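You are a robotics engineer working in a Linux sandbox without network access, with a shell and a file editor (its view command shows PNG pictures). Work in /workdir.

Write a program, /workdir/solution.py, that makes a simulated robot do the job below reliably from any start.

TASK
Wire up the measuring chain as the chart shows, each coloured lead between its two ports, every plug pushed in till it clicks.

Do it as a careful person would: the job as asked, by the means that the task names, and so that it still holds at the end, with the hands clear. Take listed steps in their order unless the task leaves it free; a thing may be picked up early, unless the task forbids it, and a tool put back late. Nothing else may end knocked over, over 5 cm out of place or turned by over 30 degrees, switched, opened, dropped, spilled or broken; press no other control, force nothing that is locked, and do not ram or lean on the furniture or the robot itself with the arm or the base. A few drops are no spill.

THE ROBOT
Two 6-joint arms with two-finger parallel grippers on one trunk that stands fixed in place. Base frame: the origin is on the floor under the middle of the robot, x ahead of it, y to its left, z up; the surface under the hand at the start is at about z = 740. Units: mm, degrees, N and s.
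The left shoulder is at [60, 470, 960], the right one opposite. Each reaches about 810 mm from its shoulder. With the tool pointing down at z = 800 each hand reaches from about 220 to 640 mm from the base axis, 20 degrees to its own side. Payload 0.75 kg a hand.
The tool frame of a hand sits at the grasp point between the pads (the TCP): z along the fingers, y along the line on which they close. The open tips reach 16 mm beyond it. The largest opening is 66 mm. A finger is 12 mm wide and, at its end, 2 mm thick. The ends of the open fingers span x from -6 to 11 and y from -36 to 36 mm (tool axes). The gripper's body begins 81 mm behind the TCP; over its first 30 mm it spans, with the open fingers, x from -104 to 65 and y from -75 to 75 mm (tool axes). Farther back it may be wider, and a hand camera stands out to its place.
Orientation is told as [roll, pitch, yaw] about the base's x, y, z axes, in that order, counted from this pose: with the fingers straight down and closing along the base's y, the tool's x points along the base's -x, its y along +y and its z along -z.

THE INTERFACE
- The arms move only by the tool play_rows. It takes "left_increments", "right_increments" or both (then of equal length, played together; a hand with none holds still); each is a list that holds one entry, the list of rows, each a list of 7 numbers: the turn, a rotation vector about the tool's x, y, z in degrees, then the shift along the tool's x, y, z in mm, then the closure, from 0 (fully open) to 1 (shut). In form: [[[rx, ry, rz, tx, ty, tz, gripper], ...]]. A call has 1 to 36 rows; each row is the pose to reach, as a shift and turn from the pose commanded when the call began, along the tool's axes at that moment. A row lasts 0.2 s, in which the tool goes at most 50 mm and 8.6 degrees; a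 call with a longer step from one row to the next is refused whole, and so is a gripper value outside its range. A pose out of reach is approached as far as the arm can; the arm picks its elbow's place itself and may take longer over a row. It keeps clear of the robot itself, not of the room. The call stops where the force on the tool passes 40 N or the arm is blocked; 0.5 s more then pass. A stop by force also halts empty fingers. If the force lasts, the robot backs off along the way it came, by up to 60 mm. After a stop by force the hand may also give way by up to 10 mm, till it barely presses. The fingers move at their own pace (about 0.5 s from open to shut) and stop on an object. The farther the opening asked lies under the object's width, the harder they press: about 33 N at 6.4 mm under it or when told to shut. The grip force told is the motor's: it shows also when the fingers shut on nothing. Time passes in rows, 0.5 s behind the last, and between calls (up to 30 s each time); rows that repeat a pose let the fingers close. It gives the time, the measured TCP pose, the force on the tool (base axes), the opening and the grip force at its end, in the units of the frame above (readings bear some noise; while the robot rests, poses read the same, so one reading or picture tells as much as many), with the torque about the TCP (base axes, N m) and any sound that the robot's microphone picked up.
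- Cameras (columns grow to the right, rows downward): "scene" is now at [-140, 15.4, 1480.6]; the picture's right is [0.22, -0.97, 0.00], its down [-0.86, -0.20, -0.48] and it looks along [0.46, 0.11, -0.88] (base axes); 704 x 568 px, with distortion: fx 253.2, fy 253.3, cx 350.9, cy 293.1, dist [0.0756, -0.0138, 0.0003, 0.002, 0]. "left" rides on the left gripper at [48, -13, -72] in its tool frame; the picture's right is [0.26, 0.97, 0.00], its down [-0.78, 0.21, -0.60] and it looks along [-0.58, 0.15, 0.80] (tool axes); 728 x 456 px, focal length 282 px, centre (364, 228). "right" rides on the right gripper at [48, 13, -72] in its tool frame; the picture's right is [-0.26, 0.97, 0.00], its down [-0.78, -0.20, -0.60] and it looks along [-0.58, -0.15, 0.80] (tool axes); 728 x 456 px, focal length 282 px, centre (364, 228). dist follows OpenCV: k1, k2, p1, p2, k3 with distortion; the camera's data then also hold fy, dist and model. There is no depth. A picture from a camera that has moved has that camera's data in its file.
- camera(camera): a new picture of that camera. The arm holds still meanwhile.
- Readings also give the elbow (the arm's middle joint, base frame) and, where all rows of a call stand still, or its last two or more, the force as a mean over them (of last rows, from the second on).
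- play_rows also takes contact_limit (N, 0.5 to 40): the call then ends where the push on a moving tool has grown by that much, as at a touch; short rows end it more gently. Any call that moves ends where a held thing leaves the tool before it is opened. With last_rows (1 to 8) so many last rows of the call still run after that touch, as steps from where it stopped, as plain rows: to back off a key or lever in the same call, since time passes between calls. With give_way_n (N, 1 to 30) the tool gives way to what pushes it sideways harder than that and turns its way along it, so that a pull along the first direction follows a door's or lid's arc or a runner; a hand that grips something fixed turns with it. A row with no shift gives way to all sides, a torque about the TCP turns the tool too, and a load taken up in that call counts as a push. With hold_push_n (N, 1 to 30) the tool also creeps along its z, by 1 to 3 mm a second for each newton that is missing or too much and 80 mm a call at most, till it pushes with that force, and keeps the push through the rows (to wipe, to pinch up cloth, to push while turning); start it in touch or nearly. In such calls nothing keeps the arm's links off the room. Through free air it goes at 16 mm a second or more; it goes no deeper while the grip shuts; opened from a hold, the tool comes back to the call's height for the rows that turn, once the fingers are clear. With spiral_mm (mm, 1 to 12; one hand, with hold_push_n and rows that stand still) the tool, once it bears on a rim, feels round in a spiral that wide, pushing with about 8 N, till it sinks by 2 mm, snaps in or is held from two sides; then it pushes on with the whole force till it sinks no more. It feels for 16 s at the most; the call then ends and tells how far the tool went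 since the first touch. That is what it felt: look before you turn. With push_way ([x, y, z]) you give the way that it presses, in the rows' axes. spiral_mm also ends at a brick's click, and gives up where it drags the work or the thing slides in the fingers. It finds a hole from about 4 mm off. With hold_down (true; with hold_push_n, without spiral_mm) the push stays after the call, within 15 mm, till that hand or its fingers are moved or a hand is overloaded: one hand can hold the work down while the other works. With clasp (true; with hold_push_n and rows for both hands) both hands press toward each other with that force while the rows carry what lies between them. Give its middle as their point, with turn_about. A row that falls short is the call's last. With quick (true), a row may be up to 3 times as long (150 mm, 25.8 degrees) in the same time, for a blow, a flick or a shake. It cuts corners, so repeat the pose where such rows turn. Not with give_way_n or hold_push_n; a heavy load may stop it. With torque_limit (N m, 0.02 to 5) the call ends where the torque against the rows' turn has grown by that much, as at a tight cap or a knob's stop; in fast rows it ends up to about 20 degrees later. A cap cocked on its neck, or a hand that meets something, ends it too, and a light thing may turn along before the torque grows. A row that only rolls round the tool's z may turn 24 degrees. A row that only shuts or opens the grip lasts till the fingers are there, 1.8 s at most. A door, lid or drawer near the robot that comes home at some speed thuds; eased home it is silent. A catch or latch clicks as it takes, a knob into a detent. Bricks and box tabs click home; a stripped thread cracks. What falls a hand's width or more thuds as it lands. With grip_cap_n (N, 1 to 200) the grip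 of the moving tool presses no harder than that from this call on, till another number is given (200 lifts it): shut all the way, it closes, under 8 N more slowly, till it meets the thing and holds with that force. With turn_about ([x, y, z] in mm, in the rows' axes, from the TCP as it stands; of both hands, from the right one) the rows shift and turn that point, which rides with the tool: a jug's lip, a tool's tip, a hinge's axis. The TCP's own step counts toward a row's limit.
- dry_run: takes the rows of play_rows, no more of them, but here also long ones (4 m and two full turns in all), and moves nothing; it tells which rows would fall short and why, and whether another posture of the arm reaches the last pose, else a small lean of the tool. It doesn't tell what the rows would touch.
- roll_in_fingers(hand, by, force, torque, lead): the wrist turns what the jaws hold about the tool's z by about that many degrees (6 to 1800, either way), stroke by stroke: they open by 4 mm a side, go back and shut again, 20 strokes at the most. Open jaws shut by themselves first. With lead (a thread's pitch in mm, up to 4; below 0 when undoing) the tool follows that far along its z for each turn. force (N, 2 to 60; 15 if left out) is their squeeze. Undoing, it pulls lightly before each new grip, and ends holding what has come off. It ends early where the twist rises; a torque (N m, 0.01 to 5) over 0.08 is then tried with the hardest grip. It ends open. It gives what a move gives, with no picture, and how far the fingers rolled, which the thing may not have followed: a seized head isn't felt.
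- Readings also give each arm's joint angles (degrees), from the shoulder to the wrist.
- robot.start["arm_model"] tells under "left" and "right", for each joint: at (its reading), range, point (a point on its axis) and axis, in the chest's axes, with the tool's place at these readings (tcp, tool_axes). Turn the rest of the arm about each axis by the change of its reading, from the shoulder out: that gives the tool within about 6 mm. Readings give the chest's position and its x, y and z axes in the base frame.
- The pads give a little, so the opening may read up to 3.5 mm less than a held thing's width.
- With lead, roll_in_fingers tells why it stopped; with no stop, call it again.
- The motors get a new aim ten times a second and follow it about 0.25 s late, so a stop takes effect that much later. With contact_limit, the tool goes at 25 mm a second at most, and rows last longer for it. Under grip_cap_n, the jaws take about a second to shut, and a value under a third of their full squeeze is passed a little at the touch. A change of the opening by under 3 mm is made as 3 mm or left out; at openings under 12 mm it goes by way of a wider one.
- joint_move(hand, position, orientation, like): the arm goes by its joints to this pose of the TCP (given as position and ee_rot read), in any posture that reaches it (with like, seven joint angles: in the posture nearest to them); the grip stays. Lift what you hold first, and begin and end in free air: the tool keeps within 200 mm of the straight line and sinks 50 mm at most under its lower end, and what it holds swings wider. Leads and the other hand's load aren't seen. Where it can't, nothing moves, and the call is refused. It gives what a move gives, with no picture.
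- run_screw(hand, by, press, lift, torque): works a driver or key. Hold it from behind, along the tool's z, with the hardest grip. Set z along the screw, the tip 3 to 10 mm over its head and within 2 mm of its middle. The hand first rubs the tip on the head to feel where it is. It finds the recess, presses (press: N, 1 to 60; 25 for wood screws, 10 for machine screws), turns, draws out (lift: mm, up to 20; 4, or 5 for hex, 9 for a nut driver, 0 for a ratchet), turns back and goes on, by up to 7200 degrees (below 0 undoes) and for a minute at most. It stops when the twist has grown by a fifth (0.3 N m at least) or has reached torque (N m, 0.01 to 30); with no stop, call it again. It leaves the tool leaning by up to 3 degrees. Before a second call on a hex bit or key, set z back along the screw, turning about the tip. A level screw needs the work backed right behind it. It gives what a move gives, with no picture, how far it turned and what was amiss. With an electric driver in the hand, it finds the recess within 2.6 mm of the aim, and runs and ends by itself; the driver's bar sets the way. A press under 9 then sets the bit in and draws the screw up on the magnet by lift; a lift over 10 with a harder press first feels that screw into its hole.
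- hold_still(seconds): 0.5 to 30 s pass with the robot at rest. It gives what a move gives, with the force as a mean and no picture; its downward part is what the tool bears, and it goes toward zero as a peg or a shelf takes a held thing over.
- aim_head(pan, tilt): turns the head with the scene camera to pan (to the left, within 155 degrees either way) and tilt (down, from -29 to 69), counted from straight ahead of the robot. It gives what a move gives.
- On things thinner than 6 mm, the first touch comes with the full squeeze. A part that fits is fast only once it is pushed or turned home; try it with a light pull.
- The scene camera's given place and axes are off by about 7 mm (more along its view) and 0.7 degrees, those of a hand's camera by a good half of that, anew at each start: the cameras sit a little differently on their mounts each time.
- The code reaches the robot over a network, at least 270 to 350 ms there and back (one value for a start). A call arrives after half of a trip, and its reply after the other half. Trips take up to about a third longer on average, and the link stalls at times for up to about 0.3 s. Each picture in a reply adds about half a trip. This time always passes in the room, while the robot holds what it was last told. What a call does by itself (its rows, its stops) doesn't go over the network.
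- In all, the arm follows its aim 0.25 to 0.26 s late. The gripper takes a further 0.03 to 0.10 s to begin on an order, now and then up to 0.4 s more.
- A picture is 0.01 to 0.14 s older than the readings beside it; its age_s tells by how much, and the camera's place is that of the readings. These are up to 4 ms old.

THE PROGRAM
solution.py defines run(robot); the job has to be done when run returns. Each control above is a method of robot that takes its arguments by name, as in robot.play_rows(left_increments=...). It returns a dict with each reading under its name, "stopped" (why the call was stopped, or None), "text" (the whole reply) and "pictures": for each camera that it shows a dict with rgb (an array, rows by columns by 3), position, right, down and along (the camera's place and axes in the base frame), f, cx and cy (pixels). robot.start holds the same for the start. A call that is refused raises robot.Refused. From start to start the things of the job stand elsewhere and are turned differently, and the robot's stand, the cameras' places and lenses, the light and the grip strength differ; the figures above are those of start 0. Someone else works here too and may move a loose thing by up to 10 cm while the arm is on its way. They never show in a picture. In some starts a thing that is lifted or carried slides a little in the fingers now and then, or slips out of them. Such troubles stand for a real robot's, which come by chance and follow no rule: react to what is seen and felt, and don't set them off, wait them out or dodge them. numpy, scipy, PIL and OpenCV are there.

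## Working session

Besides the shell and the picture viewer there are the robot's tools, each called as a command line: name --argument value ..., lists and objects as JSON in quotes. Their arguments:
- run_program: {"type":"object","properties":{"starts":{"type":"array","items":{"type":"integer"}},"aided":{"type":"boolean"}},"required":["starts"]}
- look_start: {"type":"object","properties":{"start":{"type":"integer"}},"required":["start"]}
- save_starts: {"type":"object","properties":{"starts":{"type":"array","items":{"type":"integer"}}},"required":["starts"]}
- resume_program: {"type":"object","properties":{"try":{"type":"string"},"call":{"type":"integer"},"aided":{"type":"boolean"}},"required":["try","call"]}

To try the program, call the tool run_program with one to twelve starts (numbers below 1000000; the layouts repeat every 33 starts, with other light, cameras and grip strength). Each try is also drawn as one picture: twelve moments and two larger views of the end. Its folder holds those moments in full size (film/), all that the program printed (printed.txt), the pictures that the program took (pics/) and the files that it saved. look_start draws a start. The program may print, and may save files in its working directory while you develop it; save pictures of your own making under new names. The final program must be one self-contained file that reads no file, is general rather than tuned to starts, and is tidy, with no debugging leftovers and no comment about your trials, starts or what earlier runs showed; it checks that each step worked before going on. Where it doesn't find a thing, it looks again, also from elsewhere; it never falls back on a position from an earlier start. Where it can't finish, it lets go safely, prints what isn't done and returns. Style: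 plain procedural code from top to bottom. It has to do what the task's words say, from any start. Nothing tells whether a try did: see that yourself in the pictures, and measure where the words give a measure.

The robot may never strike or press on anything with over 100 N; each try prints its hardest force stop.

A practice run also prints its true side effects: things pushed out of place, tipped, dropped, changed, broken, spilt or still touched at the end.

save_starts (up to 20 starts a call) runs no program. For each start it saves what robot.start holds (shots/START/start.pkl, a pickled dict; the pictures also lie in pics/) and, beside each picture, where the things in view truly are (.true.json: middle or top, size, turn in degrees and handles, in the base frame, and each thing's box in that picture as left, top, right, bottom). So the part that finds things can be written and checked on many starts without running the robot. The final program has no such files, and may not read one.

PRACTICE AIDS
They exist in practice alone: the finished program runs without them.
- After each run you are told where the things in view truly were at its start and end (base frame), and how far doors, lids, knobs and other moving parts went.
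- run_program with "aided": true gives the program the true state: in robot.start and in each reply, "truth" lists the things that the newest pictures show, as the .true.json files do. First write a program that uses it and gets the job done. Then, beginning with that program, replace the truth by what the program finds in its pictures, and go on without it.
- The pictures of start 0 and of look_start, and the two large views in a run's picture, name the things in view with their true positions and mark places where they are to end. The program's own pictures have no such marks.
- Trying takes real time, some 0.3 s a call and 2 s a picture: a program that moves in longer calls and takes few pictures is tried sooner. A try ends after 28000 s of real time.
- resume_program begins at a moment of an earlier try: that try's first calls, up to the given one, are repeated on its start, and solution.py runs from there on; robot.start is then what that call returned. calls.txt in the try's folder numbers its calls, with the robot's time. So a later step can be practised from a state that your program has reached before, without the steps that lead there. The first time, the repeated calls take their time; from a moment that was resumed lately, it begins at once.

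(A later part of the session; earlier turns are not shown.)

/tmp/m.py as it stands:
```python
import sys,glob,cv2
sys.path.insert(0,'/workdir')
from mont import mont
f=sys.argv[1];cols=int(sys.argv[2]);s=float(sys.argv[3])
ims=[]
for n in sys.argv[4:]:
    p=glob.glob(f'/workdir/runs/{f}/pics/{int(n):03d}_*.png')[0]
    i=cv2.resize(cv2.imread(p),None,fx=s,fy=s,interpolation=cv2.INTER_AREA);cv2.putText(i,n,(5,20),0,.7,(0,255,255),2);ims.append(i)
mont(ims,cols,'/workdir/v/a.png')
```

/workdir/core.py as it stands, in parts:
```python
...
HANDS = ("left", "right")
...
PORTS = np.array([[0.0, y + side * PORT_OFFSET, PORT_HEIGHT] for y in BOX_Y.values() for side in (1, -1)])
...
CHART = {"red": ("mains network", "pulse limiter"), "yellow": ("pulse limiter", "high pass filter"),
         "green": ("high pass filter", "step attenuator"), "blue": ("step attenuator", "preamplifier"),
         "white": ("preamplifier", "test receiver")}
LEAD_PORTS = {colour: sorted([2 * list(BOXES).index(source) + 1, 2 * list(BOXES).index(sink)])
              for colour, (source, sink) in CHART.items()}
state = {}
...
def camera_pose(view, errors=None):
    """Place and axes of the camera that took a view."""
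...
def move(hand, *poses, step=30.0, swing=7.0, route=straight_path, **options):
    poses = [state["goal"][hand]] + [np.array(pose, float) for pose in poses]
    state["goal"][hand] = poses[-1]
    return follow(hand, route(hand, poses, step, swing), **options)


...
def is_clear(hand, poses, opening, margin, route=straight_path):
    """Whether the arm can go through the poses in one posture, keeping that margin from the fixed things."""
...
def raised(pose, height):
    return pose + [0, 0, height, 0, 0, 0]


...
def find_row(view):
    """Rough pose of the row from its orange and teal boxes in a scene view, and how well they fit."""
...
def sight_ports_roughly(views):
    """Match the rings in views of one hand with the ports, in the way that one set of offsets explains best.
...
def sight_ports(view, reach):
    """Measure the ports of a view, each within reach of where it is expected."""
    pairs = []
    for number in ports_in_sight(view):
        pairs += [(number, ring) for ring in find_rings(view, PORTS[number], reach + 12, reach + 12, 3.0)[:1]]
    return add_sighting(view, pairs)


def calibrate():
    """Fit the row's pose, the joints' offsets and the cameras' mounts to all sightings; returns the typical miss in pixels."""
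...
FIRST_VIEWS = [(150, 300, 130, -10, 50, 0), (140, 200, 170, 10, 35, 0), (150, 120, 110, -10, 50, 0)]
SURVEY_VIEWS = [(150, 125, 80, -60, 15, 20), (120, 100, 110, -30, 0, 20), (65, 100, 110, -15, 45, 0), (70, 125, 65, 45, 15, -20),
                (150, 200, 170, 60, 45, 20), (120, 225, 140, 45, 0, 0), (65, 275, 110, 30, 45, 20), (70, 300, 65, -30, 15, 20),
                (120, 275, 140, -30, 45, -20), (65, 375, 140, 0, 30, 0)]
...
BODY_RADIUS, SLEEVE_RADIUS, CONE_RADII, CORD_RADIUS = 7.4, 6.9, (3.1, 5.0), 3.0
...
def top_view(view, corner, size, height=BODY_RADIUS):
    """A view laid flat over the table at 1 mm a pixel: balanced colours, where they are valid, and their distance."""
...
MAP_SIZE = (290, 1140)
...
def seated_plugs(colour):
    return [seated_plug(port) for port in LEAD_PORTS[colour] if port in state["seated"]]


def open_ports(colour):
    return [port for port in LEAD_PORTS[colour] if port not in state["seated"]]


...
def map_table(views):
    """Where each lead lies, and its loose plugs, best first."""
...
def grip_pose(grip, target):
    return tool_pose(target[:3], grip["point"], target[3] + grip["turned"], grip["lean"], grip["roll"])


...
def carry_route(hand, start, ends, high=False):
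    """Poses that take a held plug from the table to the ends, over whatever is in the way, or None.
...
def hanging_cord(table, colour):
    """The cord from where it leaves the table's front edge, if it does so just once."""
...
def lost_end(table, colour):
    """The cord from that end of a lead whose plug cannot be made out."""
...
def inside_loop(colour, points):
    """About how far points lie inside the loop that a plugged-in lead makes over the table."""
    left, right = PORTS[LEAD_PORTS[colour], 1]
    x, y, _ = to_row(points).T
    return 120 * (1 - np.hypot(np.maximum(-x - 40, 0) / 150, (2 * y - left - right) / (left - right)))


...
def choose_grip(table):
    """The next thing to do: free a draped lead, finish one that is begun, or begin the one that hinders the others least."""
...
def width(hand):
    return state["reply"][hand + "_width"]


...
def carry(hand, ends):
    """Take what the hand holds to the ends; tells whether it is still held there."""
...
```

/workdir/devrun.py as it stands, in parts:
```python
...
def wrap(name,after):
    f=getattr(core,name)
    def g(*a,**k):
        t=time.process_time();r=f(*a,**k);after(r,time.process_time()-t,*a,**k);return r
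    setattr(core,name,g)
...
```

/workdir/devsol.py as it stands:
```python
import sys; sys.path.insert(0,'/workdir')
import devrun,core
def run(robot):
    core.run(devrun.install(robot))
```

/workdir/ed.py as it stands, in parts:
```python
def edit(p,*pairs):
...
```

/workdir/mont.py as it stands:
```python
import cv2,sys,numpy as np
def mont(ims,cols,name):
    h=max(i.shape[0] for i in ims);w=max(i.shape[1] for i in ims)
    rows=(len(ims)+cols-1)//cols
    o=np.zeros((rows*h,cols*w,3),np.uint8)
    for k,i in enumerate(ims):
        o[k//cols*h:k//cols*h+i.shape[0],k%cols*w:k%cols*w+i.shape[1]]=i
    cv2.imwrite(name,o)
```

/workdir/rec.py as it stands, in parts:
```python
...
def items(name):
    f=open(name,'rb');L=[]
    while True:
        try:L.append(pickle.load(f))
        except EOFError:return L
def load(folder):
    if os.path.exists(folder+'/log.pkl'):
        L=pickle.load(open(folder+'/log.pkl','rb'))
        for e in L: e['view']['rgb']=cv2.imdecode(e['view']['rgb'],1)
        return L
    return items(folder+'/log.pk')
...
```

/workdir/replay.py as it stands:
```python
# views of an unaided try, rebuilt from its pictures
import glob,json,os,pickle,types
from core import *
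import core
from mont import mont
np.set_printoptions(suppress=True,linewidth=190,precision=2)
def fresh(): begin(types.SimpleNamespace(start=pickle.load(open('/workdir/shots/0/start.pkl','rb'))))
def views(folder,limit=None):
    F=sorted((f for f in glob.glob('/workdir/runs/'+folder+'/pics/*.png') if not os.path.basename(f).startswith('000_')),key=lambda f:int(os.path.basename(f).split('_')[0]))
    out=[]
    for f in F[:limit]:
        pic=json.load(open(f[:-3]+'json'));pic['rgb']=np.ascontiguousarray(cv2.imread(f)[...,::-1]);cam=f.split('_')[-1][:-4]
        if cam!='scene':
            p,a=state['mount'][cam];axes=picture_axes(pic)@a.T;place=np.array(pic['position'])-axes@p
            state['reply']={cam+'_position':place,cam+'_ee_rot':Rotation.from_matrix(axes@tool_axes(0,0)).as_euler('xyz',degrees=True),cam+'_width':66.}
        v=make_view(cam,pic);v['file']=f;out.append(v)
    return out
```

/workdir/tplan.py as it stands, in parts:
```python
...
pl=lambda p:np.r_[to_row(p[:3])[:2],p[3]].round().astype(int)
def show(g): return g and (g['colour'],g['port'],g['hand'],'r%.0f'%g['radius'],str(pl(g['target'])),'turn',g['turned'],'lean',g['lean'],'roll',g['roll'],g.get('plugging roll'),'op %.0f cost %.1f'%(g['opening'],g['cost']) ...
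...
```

View /workdir/v/a.png

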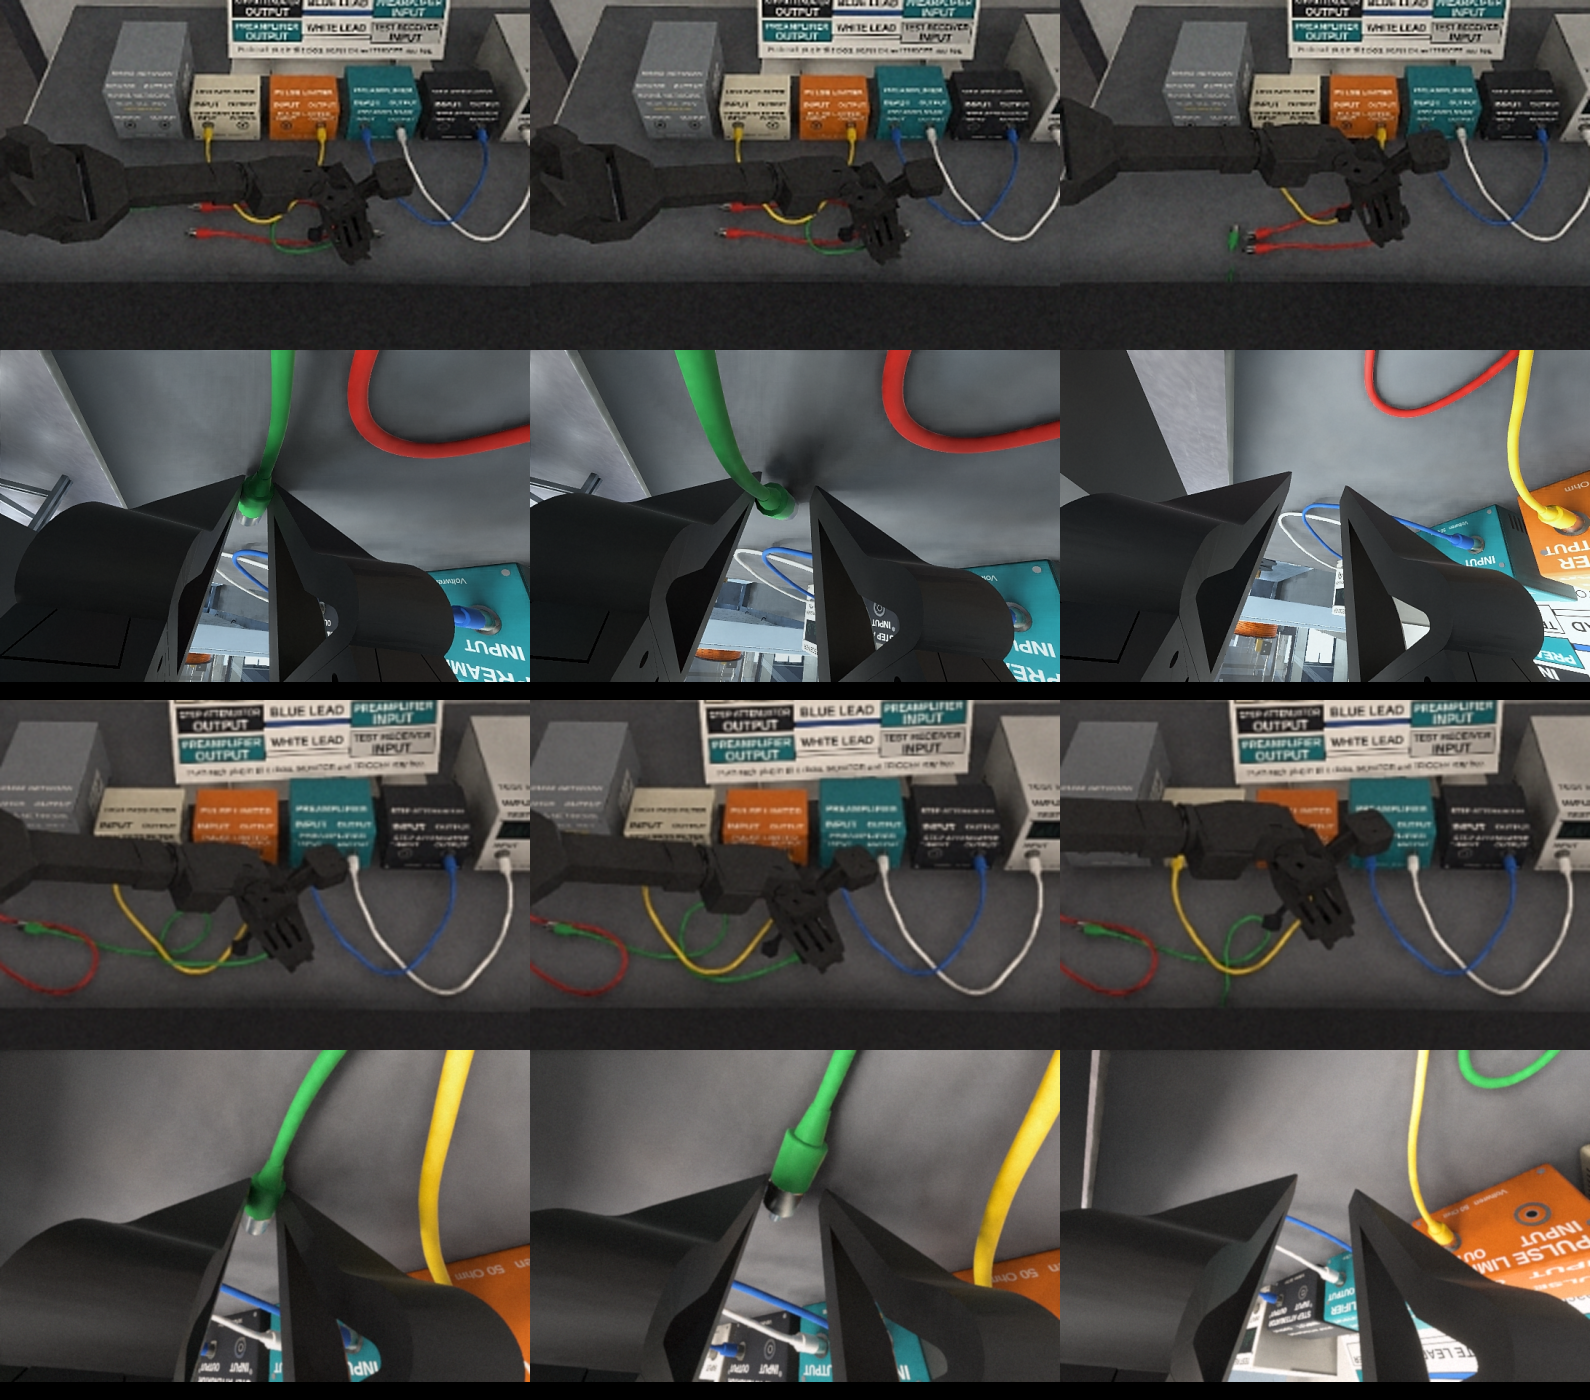

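```bash
cd /workdir && sed -n 574,626p core.py; sed -n 894,1000p core.py; cat tr.py
```

```text
                (150, 200, 170, 60, 45, 20), (120, 225, 140, 45, 0, 0), (65, 275, 110, 30, 45, 20), (70, 300, 65, -30, 15, 20),
                (120, 275, 140, -30, 45, -20), (65, 375, 140, 0, 30, 0)]


def survey_pose(hand, distance, y, height, yaw, lean, roll):
    side = SIDE[hand]
    pose = row_pose(-distance, side * y - state["row"][1], height, side * yaw, lean, side * roll)
    while not reachable(hand, pose, 4) and abs(pose[1]) < 450:
        pose[1] += 15 * side
    return pose


def find_instruments():
    for pan, tilt in ((0, 50), (15, 42), (-15, 58)):
        call("aim_head", pan=pan, tilt=tilt)
        row, fit = find_row(look("scene"))
        if fit > 0.5:
            state["row"] = state["rough row"] = row
            return True
    return False


def survey(hand, aside):
    """Learn where this hand and its camera truly are from pictures of the ports; tells whether that worked."""
    row, errors, known = state["row"], dict(state["errors"]), list(state["sightings"])
    views = []
    for distance, y, *rest in FIRST_VIEWS:
        move(hand, survey_pose(hand, distance, y + aside, *rest), route=joint_path, rest=3)
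        views.append(look(hand))
    worked = sight_ports_roughly(views) >= 7 and calibrate() < 1.0
    if worked:
        for numbers in SURVEY_VIEWS:
            move(hand, survey_pose(hand, *numbers), route=joint_path, rest=3)
            views.append(look(hand))
            sight_ports(views[-1], 12)
            calibrate()
        state["sightings"] = list(known)
        found = sum(sight_ports(view, 3) for view in views)
        worked = found > 0.55 * sum(len(ports_in_sight(view)) for view in views) and calibrate() < 0.8
    if not worked:
        state.update(row=row, errors=errors, sightings=known)
    move(hand, parking_pose(hand), route=joint_path)
    return worked


# ---------------------------------------------------------------- seeing plugs
# A plug is [x, y, z, yaw, pitch]: the middle of its coloured body and the way its pin points.

HUES = {"red": (2, 17), "yellow": (50, 20), "green": (132, 42), "blue": (220, 26), "white": None}
BODY_RADIUS, SLEEVE_RADIUS, CONE_RADII, CORD_RADIUS = 7.4, 6.9, (3.1, 5.0), 3.0
CONE_END, BODY_HALF, SLEEVE_END, PIN_END = -18.9, 8.7, 21.2, 29.2




def seated_plug(port):
    return np.array([*from_row(PORTS[port] - [SLEEVE_END, 0, 0]), state["row"][2], 0.0])


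def seated_plugs(colour):
    return [seated_plug(port) for port in LEAD_PORTS[colour] if port in state["seated"]]


def open_ports(colour):
    return [port for port in LEAD_PORTS[colour] if port not in state["seated"]]


def seen_in_port(views, colour, port):
    """How clearly, from 0 to 1, the views show this lead's cone and cord coming out of a port."""
    corner = seated_plug(port)[:2] - [70, 30]
    points = from_row(PORTS[port] + [[x, y, 0] for x in range(-45, -32, 3) for y in (-1, 0, 1)])[:, :2] - corner
    shifts = np.array([[x, y] for x in (0, -3) for y in (-2, 0, 2)])
    shares = [colour_share(top_view(view, corner, (70, 61), PORT_HEIGHT), colour) for view in views]
    return max(sample(share, points + shifts[:, None]).mean(axis=1).max() for share in shares)


def loose_plugs(view, top, share, colour):
    """The plugs of a colour that lie on the table in a view, as (score, plug, the camera's place)."""
    eye = camera_pose(view)[0]
    found = []
    for score, plug in spot_plugs(top, share):
        if all(np.linalg.norm(np.cross(seated[:3] - eye, unit(plug[:3] - eye))) > 14 for seated in seated_plugs(colour)):
            plug, fit = fit_plug(view, colour, plug, lying(plug), (3.0, 1.5))
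            denied = sum(old.get("unseen", False) and np.linalg.norm(old["target"][:2] - plug[:2]) < 8
                         for old in state["failures"])
            found.append((score + fit - np.linalg.norm(plug[:3] - eye) / 3000 - 0.2 * denied, plug, eye))
    return found


def line_of_sight(sighting):
    """The way from a sighted plug to its camera for each millimetre of height."""
    _, plug, eye = sighting
    return (eye - plug[:3]) / (eye[2] - plug[2])


def meeting_height(first, second):
    """How far above the first sighting the lines of sight of two meet, or nan if they cannot show the same plug."""
    plug, other, closing = first[1], second[1], line_of_sight(first) - line_of_sight(second)
    if np.linalg.norm(closing) < 0.25 or heading(plug) @ heading(other) < 0.6:
        return np.nan
    gap = other[:3] + (plug[2] - other[2]) * line_of_sight(second) - plug[:3]
    rise = gap @ closing / (closing @ closing)
    return rise if -8 < rise < 60 and np.linalg.norm(gap - rise * closing) < 5 else np.nan


def triangulated(sightings):
    """As (score, plug), with each plug raised along its line of sight where the other views show that it is above the table."""
    rises = np.array([[meeting_height(first, second) for second in sightings] for first in sightings])
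    on_table = np.array([np.any(row <= 5) for row in rises])
    found = []
    for sighting, row, low in zip(sightings, rises, on_table):
        heights = row[(row > 5) & ~on_table]
        rise = 0.0 if low or not len(heights) else np.median(heights)
        found.append((sighting[0] + 0.1 * (low or rise > 0), sighting[1] + [*rise * line_of_sight(sighting), 0, 0]))
    return found


def draw_along(image, corner, plug, span, thickness):
    """Mark a stretch of a plug's axis on a map."""
    ends = [tuple(np.round(plug[:2] + s * heading(plug)[:2] - corner).astype(int).tolist()) for s in span]
    cv2.line(image, *ends, 1.0, thickness)


def map_table(views):
    """Where each lead lies, and its loose plugs, best first."""
    corner = state["row"][:2] - [MAP_SIZE[0] - 8, MAP_SIZE[1] / 2]
    nearest = np.full(MAP_SIZE[::-1], np.inf)
    shares = {colour: np.zeros(MAP_SIZE[::-1], np.float32) for colour in CHART}
    found = {colour: [] for colour in CHART}
    for view in views:
        middle = int(np.clip(camera_pose(view)[0][1] - corner[1], 300, MAP_SIZE[1] - 300))
        rows = slice(middle - 300, middle + 300)
        top = top_view(view, corner + [0, rows.start], (MAP_SIZE[0], 600))
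        better = top["distance"] < nearest[rows]
        nearest[rows][better] = top["distance"][better]
        for colour in CHART:
            share = colour_share(top, colour)
            shares[colour][rows][better] = share[better]
            if open_ports(colour):
                found[colour] += loose_plugs(view, top, share, colour)
    plugs = {colour: [(score, plug) for score, plug in distinct(triangulated(found[colour]))
                      if score > 1.25 and all(np.linalg.norm(plug[:3] - seated[:3]) > 55 for seated in seated_plugs(colour))][:2]
             for colour in CHART}
    sleeves = np.zeros(MAP_SIZE[::-1], np.float32)
    for _, plug in sum(plugs.values(), []):
        draw_along(sleeves, corner, plug, (BODY_HALF, SLEEVE_END - 4), 14)
    for colour in CHART:
        for plug in seated_plugs(colour):
            draw_along(shares[colour], corner, plug, (BODY_HALF, 2 * CONE_END), 6)
    taken = np.max([sleeves, *shares.values()], axis=0)
    return {"corner": corner, "shares": shares, "plugs": plugs, "taken": taken, "views": views,
            "space": cv2.distanceTransform((cv2.blur(taken, (3, 3)) < 0.6).astype(np.uint8), cv2.DIST_L2, 3)}


def on_map(table, image, points):
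    return sample(image, np.asarray(points)[..., :2] - table["corner"])


def scan(aside=0.0):
    """Picture the whole table with both hands, which end out of each other's way."""
import sys,re
for f in sys.argv[1:]:
    print('==',f);line='';last=''
    for l in open('runs/%s/trace.txt'%f):
        l=l.rstrip()
        if m:=re.match(r'@(\d+) t=(\d+) map',l): last=m[1]
        elif l.startswith('GRIP'):
            if '(' not in l: print('@'+last,'None');continue
            g=eval(l[l.index('('):]);sq=lambda s:','.join(s.strip('[]').split())
            line='@%s %s%d %s %s(%s)'%(last,g[0][0],g[1],g[2][0].upper(),'P' if g[3]=='r7' else 'C',sq(g[4]))+(' t%d'%g[6] if g[6] else '')+' l%d'%g[8]+(' r%d'%g[10] if g[10] else '')+' $'+g[12].split()[-1]+(' %s>(%s)'%(g[13][0] or '',sq(g[13][1])) if g[13] else '')
        elif 'again None' in l: line+=' UNSEEN'
        elif m:=re.match(r'  @\d+ take (\S+) \S+ (.*)',l):
            if m[2]=='None' or float(m[1])<12: line+=' w'+m[1]+'!'*(m[2]=='None')
        elif 'refit None' in l: line+=' NOFIT'
        elif m:=re.match(r'  @\d+ push (\w+) (\d+)',l): line+=' p%s%s'%(m[2],'' if m[1]=='True' else 'X')
        elif m:=re.match(r'  @\d+ caught (\w+)',l): line+=' caught'+m[1][0]
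        elif l.startswith('   #'):
            line+=' #'+l.split()[1]+('FORCE' if 'limit' in l else 'blk' if 'blocked' in l else 'left' if 'left the' in l else 'reach' if 'reach' in l else l[l.index('['):][:40])
        elif l.startswith('  inport'): line+=l
        elif l.startswith('  ->'): print(line,{'seated':'ok','shifted':'sh','failed':'FAIL'}.get(l.split()[1],l[4:]));line=''
    print(line)
```

```bash
cd /workdir && cat > um.py <<'E'
# maps of an unaided try
import sys,os
from replay import *
def calibrated(folder):
    fresh();V=views(folder);state['row']=state['rough row']=find_row(V[0])[0];k=1;n=len(FIRST_VIEWS);m=n+len(SURVEY_VIEWS)
    for hand in HANDS:
        while True:
            row,errors,known=state['row'],dict(state['errors']),list(state['sightings'])
            ok=sight_ports_roughly(V[k:k+n])>=7 and calibrate()<1
            if ok:break
            state.update(row=row,errors=errors,sightings=known);k+=n
        for v in V[k+n:k+m]: sight_ports(v,12);calibrate()
        state['sightings']=known
        for v in V[k:k+m]: sight_ports(v,3)
        calibrate();k+=m
    scans=[];cur=[]
    for v in V[k:]:
        if camera_pose(v)[0][2]>1010: cur.append(v)
        if len(cur)==6: scans.append(cur);cur=[]
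    return scans
def picture(vs):
    corner=state['row'][:2]-[MAP_SIZE[0]-8,MAP_SIZE[1]/2]
    im=np.full(MAP_SIZE[::-1]+(3,),60,np.float32);near=np.full(MAP_SIZE[::-1],np.inf)
    for v in vs:
        t=top_view(v,corner,MAP_SIZE);b=t['distance']<near;near[b]=t['distance'][b];im[b]=t['image'][b][:,::-1]*90
    return np.clip(im,0,255).astype(np.uint8).transpose(1,0,2)[::-1,::-1].copy()
if __name__=='__main__':
    f=sys.argv[1];os.makedirs('maps',exist_ok=True)
    S=calibrated(f)
    for i,vs in enumerate(S): cv2.imwrite(f'maps/{f}_{i:02d}.png',picture(vs))
    pickle.dump((state['row'],state['errors'],state['mount'],state['grey']),open(f'maps/{f}.pkl','wb'))
    print(f,len(S))
E
nproc; ls -d runs/037* | sed 's#runs/##' | OMP_NUM_THREADS=1 xargs -P 4 -n 1 python3 um.py; python3 tr.py $(ls -d runs/036* | sed 's#runs/##') | grep -E "==| g[38] "
```

```text
2
037_start3308 14
037_start3305 16
037_start3302 19
037_start3307 18
037_start3311 13
037_start3309 14
037_start3314 15
037_start3316 13
037_start3318 14
037_start3321 17
037_start3319 19
037_start3330 19
== 036_start2641
@343 g8 L P(-41,326,88) t-25 l30 r-8 $4.8 >(-120,-25,-80) sh
@366 g8 R P(-115,-32,280) l32 $0.9 p6 ok
@398 g3 R C(-133,160,432) l20 $4.6 36.9>(-80,175,60) w3.3 sh
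@421 g3 L P(-76,170,63) l32 $0.3 p4 ok
== 036_start2644
@272 g3 L P(-82,228,97) l20 $0.9 #281FORCE FAIL
@295 g3 L C(-66,197,455) l20 $4.6 36.9>(-120,350,100) w4.1 sh
@318 g3 L P(-100,341,88) l20 $0.6 p5 ok
@352 g8 L P(-55,285,58) l15 r-8 $4.2 >(-200,-75,-80) sh
@376 g8 L P(-225,-31,251) l15 $2.4 >(-140,-25,20) sh
@397 g8 R P(-212,-46,292) l20 $0.6 p4 ok
== 036_start2646
@279 g8 R C(-46,6,423) l0 $11.3 270.9>(-140,0,79) UNSEEN w16.9! FAIL
@296 g8 R C(-44,5,424) l20 $12.8 270.9>(-120,-25,79) UNSEEN w17.4! FAIL
@313 g8 L C(-33,193,476) t40 l-20 $6.7 54.9>(-180,25,99) w3.6 sh
@335 g8 R P(-212,-54,218) l26 r7 $1.8 FAIL
@357 g8 R P(-212,-56,219) l14 r7 $2.8 p3 ok
@388 g3 R C(-133,165,458) l20 $5.4 54.9>(-100,175,79) w0.0! FAIL
@411 g3 R P(-73,-198,205) t180 l0 $4.7 >(-200,25,-121) UNSEEN w26.0! FAIL
@428 g3 R P(-73,-200,208) t-155 l15 $6.4 >(-200,25,-121) UNSEEN w34.1! FAIL
@445 g3 L C(-138,176,453) l20 $5.9 36.9>(-200,25,-121) w3.9 sh
@467 g3 L P(-220,77,158) l20 $0.6 p3 ok
== 036_start2650
@303 g8 L C(-48,155,423) t180 l0 $6.1 72.9>(-200,50,60) w3.2 sh
@324 g8 R P(-271,38,182) l20 $3.2 p3 ok
@358 g3 L P(-156,117,139) l14 r-7 $4.2 p4 ok
== 036_start2652
@301 g8 L P(-54,326,79) t-25 l30 $4.8 >(-200,-125,-79) sh
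@324 g8 R P(-209,-129,274) l26 $0.5 p4 ok
@354 g3 L P(-128,305,92) l32 $0.6 p6 ok
== 036_start2657
@278 g3 L P(-82,387,112) l26 r-13 $2.0 p5 ok
@309 g8 L P(-61,381,81) t-25 l30 $4.0 >(-160,0,-80) sh
@332 g8 R P(-148,28,262) l14 r7 $1.5 p5 ok
== 036_start2660
@453 g8 L P(-52,313,80) t-25 l30 $4.0 >(-160,0,-80) sh
@475 g8 R P(-212,39,279) l26 $0.9 p4 ok
@506 g3 L C(-127,184,439) l20 $5.2 54.9>(-80,175,60) w3.3 sh
@527 g3 L P(-108,198,87) l32 $0.5 p3 ok
== 036_start2663
@316 g8 L P(-82,375,79) l15 $3.3 >(-160,25,-60) sh
@338 g8 R P(-165,26,283) l14 $0.8 p4 ok
@369 g3 L P(-203,241,90) l32 r7 $5.1 p4 ok
== 036_start2666
@281 g8 L P(-53,222,69) l15 $3.2 >(-180,0,-60) sh
@303 g8 R P(-194,0,303) l32 $0.9 p4 ok
@333 g3 L P(-73,277,71) l32 $2.8 p3 ok
== 036_start2667
@323 g8 L P(-108,322,71) l15 $3.2 >(-200,-25,-60) sh
@345 g8 R P(-198,-24,291) l20 $0.6 p5 ok
@375 g3 L P(-80,172,67) l32 $0.6 p4 ok
== 036_start2669
@317 g8 L C(-46,206,452) l0 $5.4 54.9>(-140,-25,19) w0.0! FAIL
@337 g8 L C(-49,172,461) t180 l20 $6.1 90.9>(-160,0,79) w3.6 sh
@359 g8 R P(-221,9,135) l26 $0.8 p4 ok
@390 g3 L P(-114,190,76) l32 $4.4 p5 ok
== 036_start2672
@269 g8 L C(-54,186,438) l20 $5.6 54.9>(-100,-25,20) w4.2 sh
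@290 g8 R P(-35,-3,51) l14 r-13 $2.2 p4 ok
@321 g3 L P(-129,242,40) l32 $4.4 p5 ok
```

```bash
cd /workdir && cat > /tmp/s.py <<'E'
import sys,glob,cv2,numpy as np
sys.path.insert(0,'/workdir')
from mont import mont
ims=[];n=int(sys.argv[1])
for s in sys.argv[2:]:
    F=sorted(glob.glob(f'/workdir/maps/*{s}_*.png'));I=[cv2.imread(f) for f in F]
    G=[((i[...,1].astype(int)-np.maximum(i[...,0],i[...,2]))>35).astype(np.float32) for i in I]
    B=[cv2.dilate(g,np.ones((25,25))) for g in G]
    k=next((k for k in range(1,len(G)) if (G[k-1]*(1-B[k])).sum()>.3*G[k-1].sum() and k>3),4)
    for j in range(k-1,k-1+n):
        i=I[min(j,len(I)-1)][:,110:-260].copy();cv2.putText(i,f'{s}:{j}',(5,30),0,1,(0,255,255),2);ims.append(cv2.resize(i,None,fx=.5,fy=.5,interpolation=cv2.INTER_AREA))
mont(ims,n,'/workdir/v/a.png')
E
python3 /tmp/s.py 4 3302 3305 3307 3309 3311 3314 3316 3318 3321 3330
```

```text
(no output)
```

View /workdir/v/a.png

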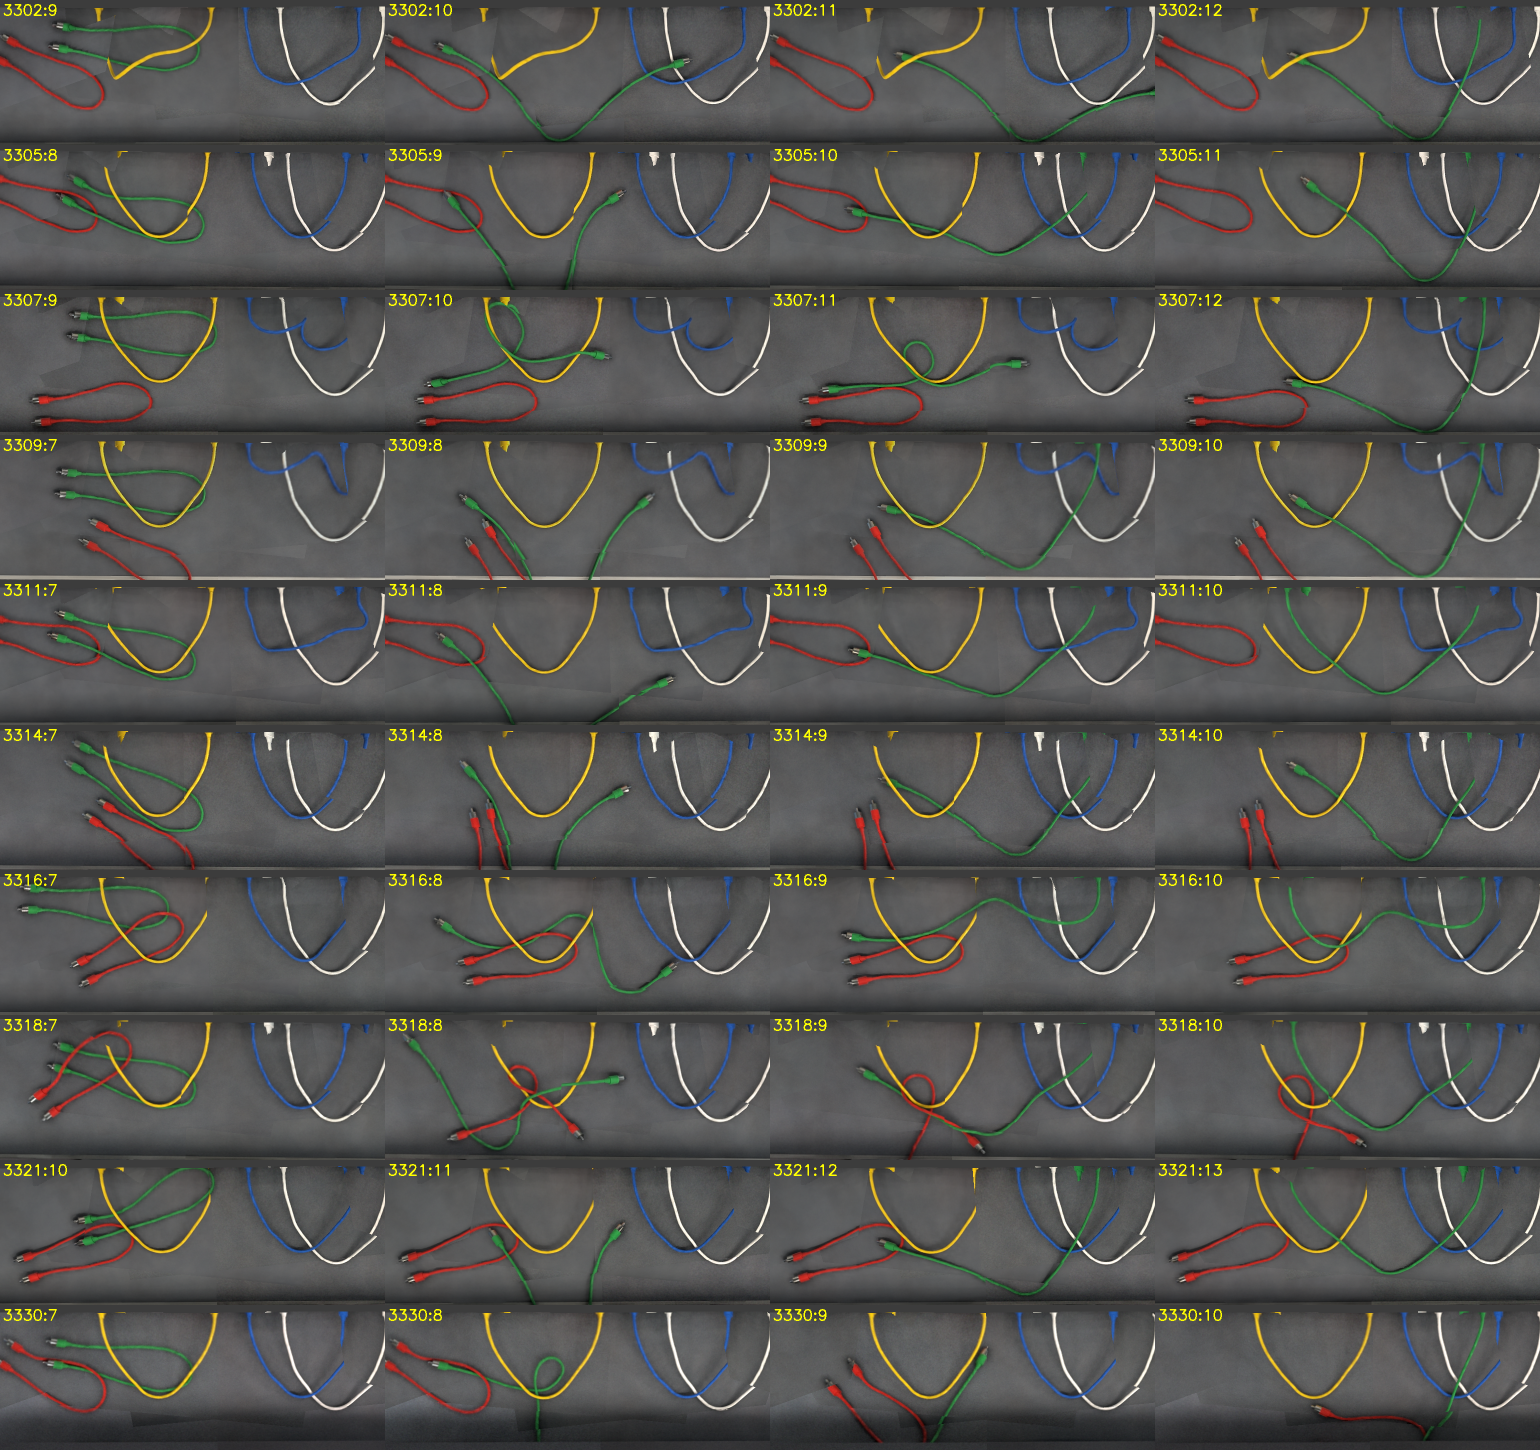

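```bash
cd /workdir && python3 /tmp/m.py 037_start3330 2 0.8 405 414 428 438 477 484
```

```text
(no output)
```

View /workdir/v/a.png

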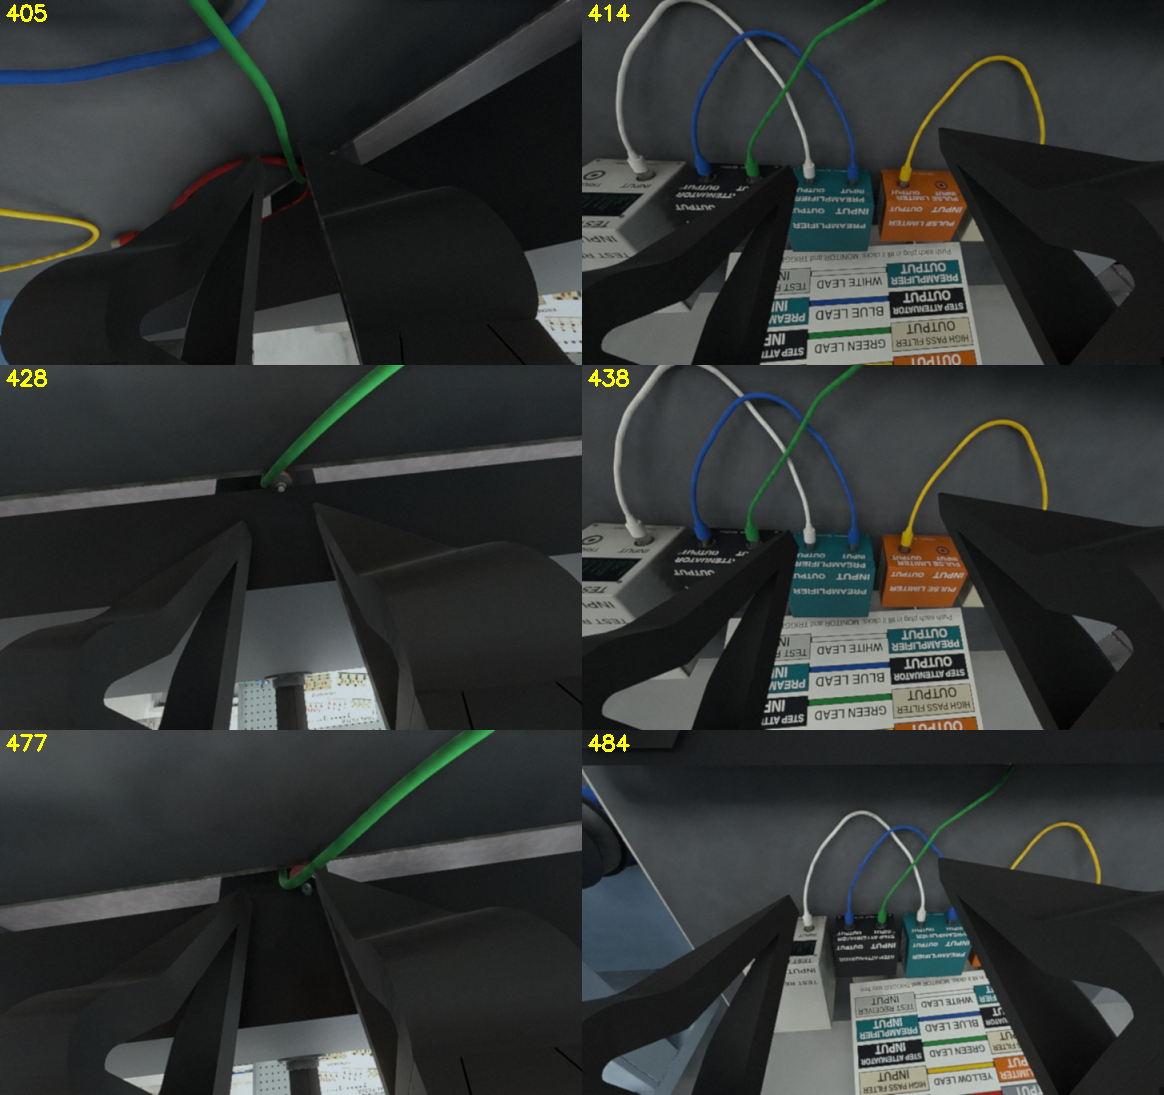

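```bash
cd /workdir && cat > /tmp/u.py <<'E'
import sys;sys.path.insert(0,'/workdir')
from um import *
from tplan import show,pl
S=calibrated('037_start3330');pickle.dump((dict((k,v) for k,v in state.items() if k!='robot'),S),open('/tmp/3330.pkl','wb'))
state['seated']={2,5,6,9,7,10,8}
for k in range(10,16):
    tb=map_table(S[k]);print(k,{c:[(round(s,2),pl(p)) for s,p in tb['plugs'][c]] for c in ('red','green')},[ (c,len(hanging_cord(tb,c)),len(lost_end(tb,c))) for c in ('red','green')],show(choose_grip(tb)))
print(state['row'])
E
python3 /tmp/u.py
```

```text
10 {'red': [(np.float64(1.97), array([-206,  120,   69]))], 'green': []} [('red', 0, 33), ('green', 49, 49)] ('green', 3, 'right', 'r3', '[-210 -119  145]', 'turn', 0, 'lean', 20, 'roll', 0, None, 'op 17 cost 7.9', (90.9, '[-80   0  60]'))
11 {'red': [], 'green': []} [('red', 0, 0), ('green', 0, 51)] ('green', 3, 'right', 'r3', '[-253   10  511]', 'turn', 40, 'lean', 20, 'roll', 0, None, 'op 31 cost 10.7', (36.9, '[-80   0  60]'))
12 {'red': [], 'green': []} [('red', 0, 0), ('green', 0, 49)] ('green', 3, 'right', 'r3', '[-217  -41  489]', 'turn', 0, 'lean', 20, 'roll', 0, None, 'op 17 cost 10.3', (90.9, '[-80   0  60]'))
13 {'red': [], 'green': []} [('red', 0, 0), ('green', 0, 49)] ('green', 3, 'right', 'r3', '[-254   -4  503]', 'turn', 40, 'lean', 20, 'roll', 0, None, 'op 31 cost 10.4', (36.9, '[-80   0  60]'))
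14 {'red': [], 'green': []} [('red', 0, 0), ('green', 61, 61)] ('green', 3, 'right', 'r3', '[-248   10  148]', 'turn', 0, 'lean', 40, 'roll', 0, None, 'op 17 cost 6.2', (36.9, '[-80 125  40]'))
15 {'red': [], 'green': []} [('red', 0, 0), ('green', 0, 49)] ('green', 3, 'right', 'r3', '[-217  -42  485]', 'turn', 0, 'lean', 20, 'roll', 0, None, 'op 17 cost 10.2', (90.9, '[-80   0  60]'))
[436.5 -28.5   0.2]
```

```bash
cd /workdir && cmp core.py solution.py && echo same; cat ed.py build.sh; ls src; grep -n "carry\b\|carry(" src/*.py devrun.py mock.py | head -20
```

```text
same
def edit(p,*pairs):
    p=p if '/' in p or p.endswith('.py') else [f for f in __import__('glob').glob('src/%s*.py'%p)][0]
    s=open(p).read()
    for a,b in pairs:
        if isinstance(a,tuple):
            i=s.index(a[0]);j=s.index(a[1],i) if a[1] else len(s);s=s[:i]+b+s[j:]
        else:
            assert s.count(a)==1,(p,a,s.count(a));s=s.replace(a,b)
    open(p,'w').write(s)
python3 - <<'PY'
import glob
open('core.py','w').write('\n\n\n'.join(open(f).read().strip('\n') for f in sorted(glob.glob('src/[0-9]*.py')))+'\n')
PY
10_base.py
15_room.py
20_motion.py
30_row.py
35_survey.py
40_plugs.py
45_table.py
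50_plan.py
60_handle.py
70_run.py
src/60_handle.py:83:def carry(hand, ends):
src/60_handle.py:152:    if not carry(hand, looking_poses(hand, port, held, roll)):
src/60_handle.py:209:        if carry(hand, [*grip["via"], raised(grip["end"], 12), grip["end"]]):
```

```bash
cd /workdir && cp -r src src_037 && python3 - <<'E'
from ed import edit
edit('60',(('def carry(hand, ends):','    if move(hand, *route, step=22'),'''def carry(hand, ends, draw=0.0):
    """Take what the hand holds to the ends, first drawing it up by that much; tells whether it is still held there."""
    start = state["goal"][hand]
    route = carry_route(hand, start, ends, high=width(hand) > 10 and len(state["seated"]) > 1)
    if route is None:
        return False
    tops = [raised(np.array([*start[:3], *(start[3:] + route[1][3:]) / 2]), height) for height in np.arange(draw, 150, -30)]
    route[1:1] = next(([top] for top in tops if is_clear(hand, [route[0], top, route[1]], 14, 8)), [])
'''),('raised(grip["end"], 12), grip["end"]]):','raised(grip["end"], 12), grip["end"]], drawing_height(grip)):'))
edit('50',('''def plan_shift(table,''','''def is_covered(cord):
    """Whether a cord runs through the loop of a lead that is plugged in."""
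    points = np.reshape(cord, (-1, 5))[:, :3]
    return any(np.sum(inside_loop(colour, points) > 0) > 8 for colour in CHART if not open_ports(colour))


def drawing_height(grip):
    """How high to lift a loose lead by its plug before a long shift, to draw its bend out from under another lead.

    A bend that stays under it curls up, and throws the plug off the table when the fingers open."""
    far = np.linalg.norm(grip["place"][:2] - grip["origin"][:2]) > 180
    loose = grip["radius"] == BODY_RADIUS and not seated_plugs(grip["colour"])
    return np.ptp(PORTS[LEAD_PORTS[grip["colour"]], 1]) - 20 if grip["covered"] and far and loose else 0.0


def plan_shift(table,'''),('return best and dict(best, cost=best["cost"] + len(vain))','return best and dict(best, cost=best["cost"] + len(vain), covered=is_covered(cord))'))
edit('45',('> 55 for seated in seated_plugs(colour))][:2]','> 68 for seated in seated_plugs(colour))][:2]'))
E
sh build.sh; python3 lint.py core.py; cat devrun.py | head -70
cat > /tmp/u2.py <<'E'
import sys;sys.path.insert(0,'/workdir')
from um import *
from tplan import show,pl
st,S=pickle.load(open('/tmp/3330.pkl','rb'));fresh();state.update(st)
state['seated']={2,5,6,9,7,10};state['reply']=pickle.load(open('/workdir/shots/0/start.pkl','rb'))
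tb=map_table(S[7]);g=choose_grip(tb);print(show(g),g['covered'],drawing_height(g))
h=g['hand'];state['goal'][h]=grip_pose(g,g['target']);state['reply'][h+'_width']=13.
core.move=lambda hand,*p,**k:print(np.array(p))
core.carry(h,[raised(g['end'],12),g['end']],drawing_height(g))
E
python3 /tmp/u2.py
```

```text
unused run
undefined set()
state keys {'goal': 13, 'doubtful': 10, 'shifts': 2, 'presses': 6, 'tugged': 4, 'reply': 5, 'grey': 2, 'sightings': 4, 'clicked': 5, 'row': 17, 'mount': 2, 'seated': 11, 'clicks': 5, 'rough row': 2, 'errors': 8, 'closure': 3, 'aim': 7, 'robot': 2, 'failures': 5}
1776 lines; over 120/140/150: [55, 0, 0] 130
blank runs []
import sys,time; sys.path.insert(0,'/workdir')
import core,rec,numpy as np
from core import state,to_row
def wrap(name,after):
    f=getattr(core,name)
    def g(*a,**k):
        t=time.process_time();r=f(*a,**k);after(r,time.process_time()-t,*a,**k);return r
    setattr(core,name,g)
def install(robot):
    robot,last=rec.install(vars(core),robot);n=lambda:type(robot).n
    tagged=core.scan
    def scan(*a):
        last['tag']='scan';r=tagged(*a);last['tag']=None;return r
    core.scan=scan
    P=rec.P
    pl=lambda p:np.r_[to_row(p[:3])[:2],p[3]].round().astype(int)
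    wrap('survey',lambda r,t,h,a:P('survey',h,r,state['row'],state['errors'][h][:6],'cpu %.0f'%t))
    wrap('map_table',lambda r,t,v:P('@%d t=%.0f map %.1fs'%(n(),state['reply']['time'],t),' '.join('%s%s%.1f'%(c[0],pl(p),s) for c in r['plugs'] for s,p in r['plugs'][c])))
    wrap('choose_grip',lambda g,t,tb:P('GRIP %.1fs'%t,g and (g['colour'],g['port'],g['hand'],'r%.0f'%g['radius'],str(pl(g['target'])),'turn',g['turned'],'lean',g['lean'],'roll',g['roll'],g.get('plugging roll'),'op %.0f cost %.1f'%(g['opening'],g['cost']),'end' in g and (g.get('trail'),str(pl(g['place']))))))
    for k in('find_plug_again','find_cord_again'): wrap(k,lambda r,t,v,c,g:P('  @%d again'%n(),None if r is None else r-g))
    def ri(lag,t,h,s,e,pt,tol):
        p,a=core.true_pose(h);P('  @%d run_in'%n(),p+a@pt-e[:3]-core.tool_axes(*e[3:])@pt,None if lag is None else lag)
    wrap('run_in',ri)
    wrap('take',lambda r,t,g:P('  @%d take'%n(),core.width(g['hand']),state['reply'][g['hand']+'_gripper_force'],r and r[0]-g['point']))
    ang=lambda w:np.degrees([np.arcsin(w[1]),np.arctan2(w[2],-w[0])])
    wrap('refit_hold',lambda r,t,v,h:P('  @%d refit'%n(),r and (str(r[0]-h[0]),str(ang(r[1])-ang(h[1]))),'rings',[str(x-core.PORTS[k]) for k in [np.argmin(np.abs(core.PORTS[:,1]-to_row(core.true_pose(v['camera'])[0])[1]))] for x in core.find_rings(v,core.PORTS[k],17,17,3.)]))
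    pj=core.play_joints;log=[]
    def pj2(h,*a,**k):
        c=state['clicks'];r=pj(h,*a,**k)
        if log:
            p,ax=core.true_pose(h);log.append('%s%s%s'%(to_row(p+ax@log[0][0])-to_row(log[0][1]),'B'*bool(r),'*'*(state['clicks']>c)))
        return r
    core.play_joints=pj2;ph=core.push_home
    def ph2(h,place,held,*a):
        log.append((held[0]+core.PIN_END*held[1],place));r=ph(h,place,held,*a);P('  @%d push'%n(),r,len(log)-2,'depths',' '.join(log[1:]));log.clear();return r
    core.push_home=ph2
    wrap('is_caught',lambda r,t,*a:P('  @%d caught'%n(),r))
    wrap('press_again',lambda r,t,p:P('  -> pressed',p,sorted(state['seated']),state['doubtful']))
    wrap('seen_in_port',lambda r,t,v,c,p:r<.7 and P('  inport',c,p,'%.2f'%r))
    wrap('opening_costs',lambda r,t,tb:P('@ order',{k:round(float(v),1) for k,v in r.items()}))
    wrap('act',lambda r,t,g:P('  ->',r,sorted(state['seated'])))
    return robot
('green', 8, 'left', 'r7', '[-68 338  81]', 'turn', 0, 'lean', 15, 'roll', -8, None, 'op 22 cost 4.0', (None, '[-140    0  -60]')) True 338.0
[[ 365.6  309.   890.5   81.1   15.    -8. ]
 [ 365.6  309.  1098.5   10.7   15.    -4. ]
 [ 296.3  -28.7  890.5  -59.8   15.     0. ]
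 [ 296.3  -28.7  772.5  -59.8   15.     0. ]
 [ 296.3  -28.7  760.5  -59.8   15.     0. ]]
```

```bash
cd /workdir && python3 - <<'E'
from ed import edit
edit('devrun.py',("    return robot\n","    wrap('drawing_height',lambda r,t,g:r and P('   #0 draw [%d]'%r))\n    return robot\n"))
E
cp devsol.py solution.py
```

```text
(no output)
```

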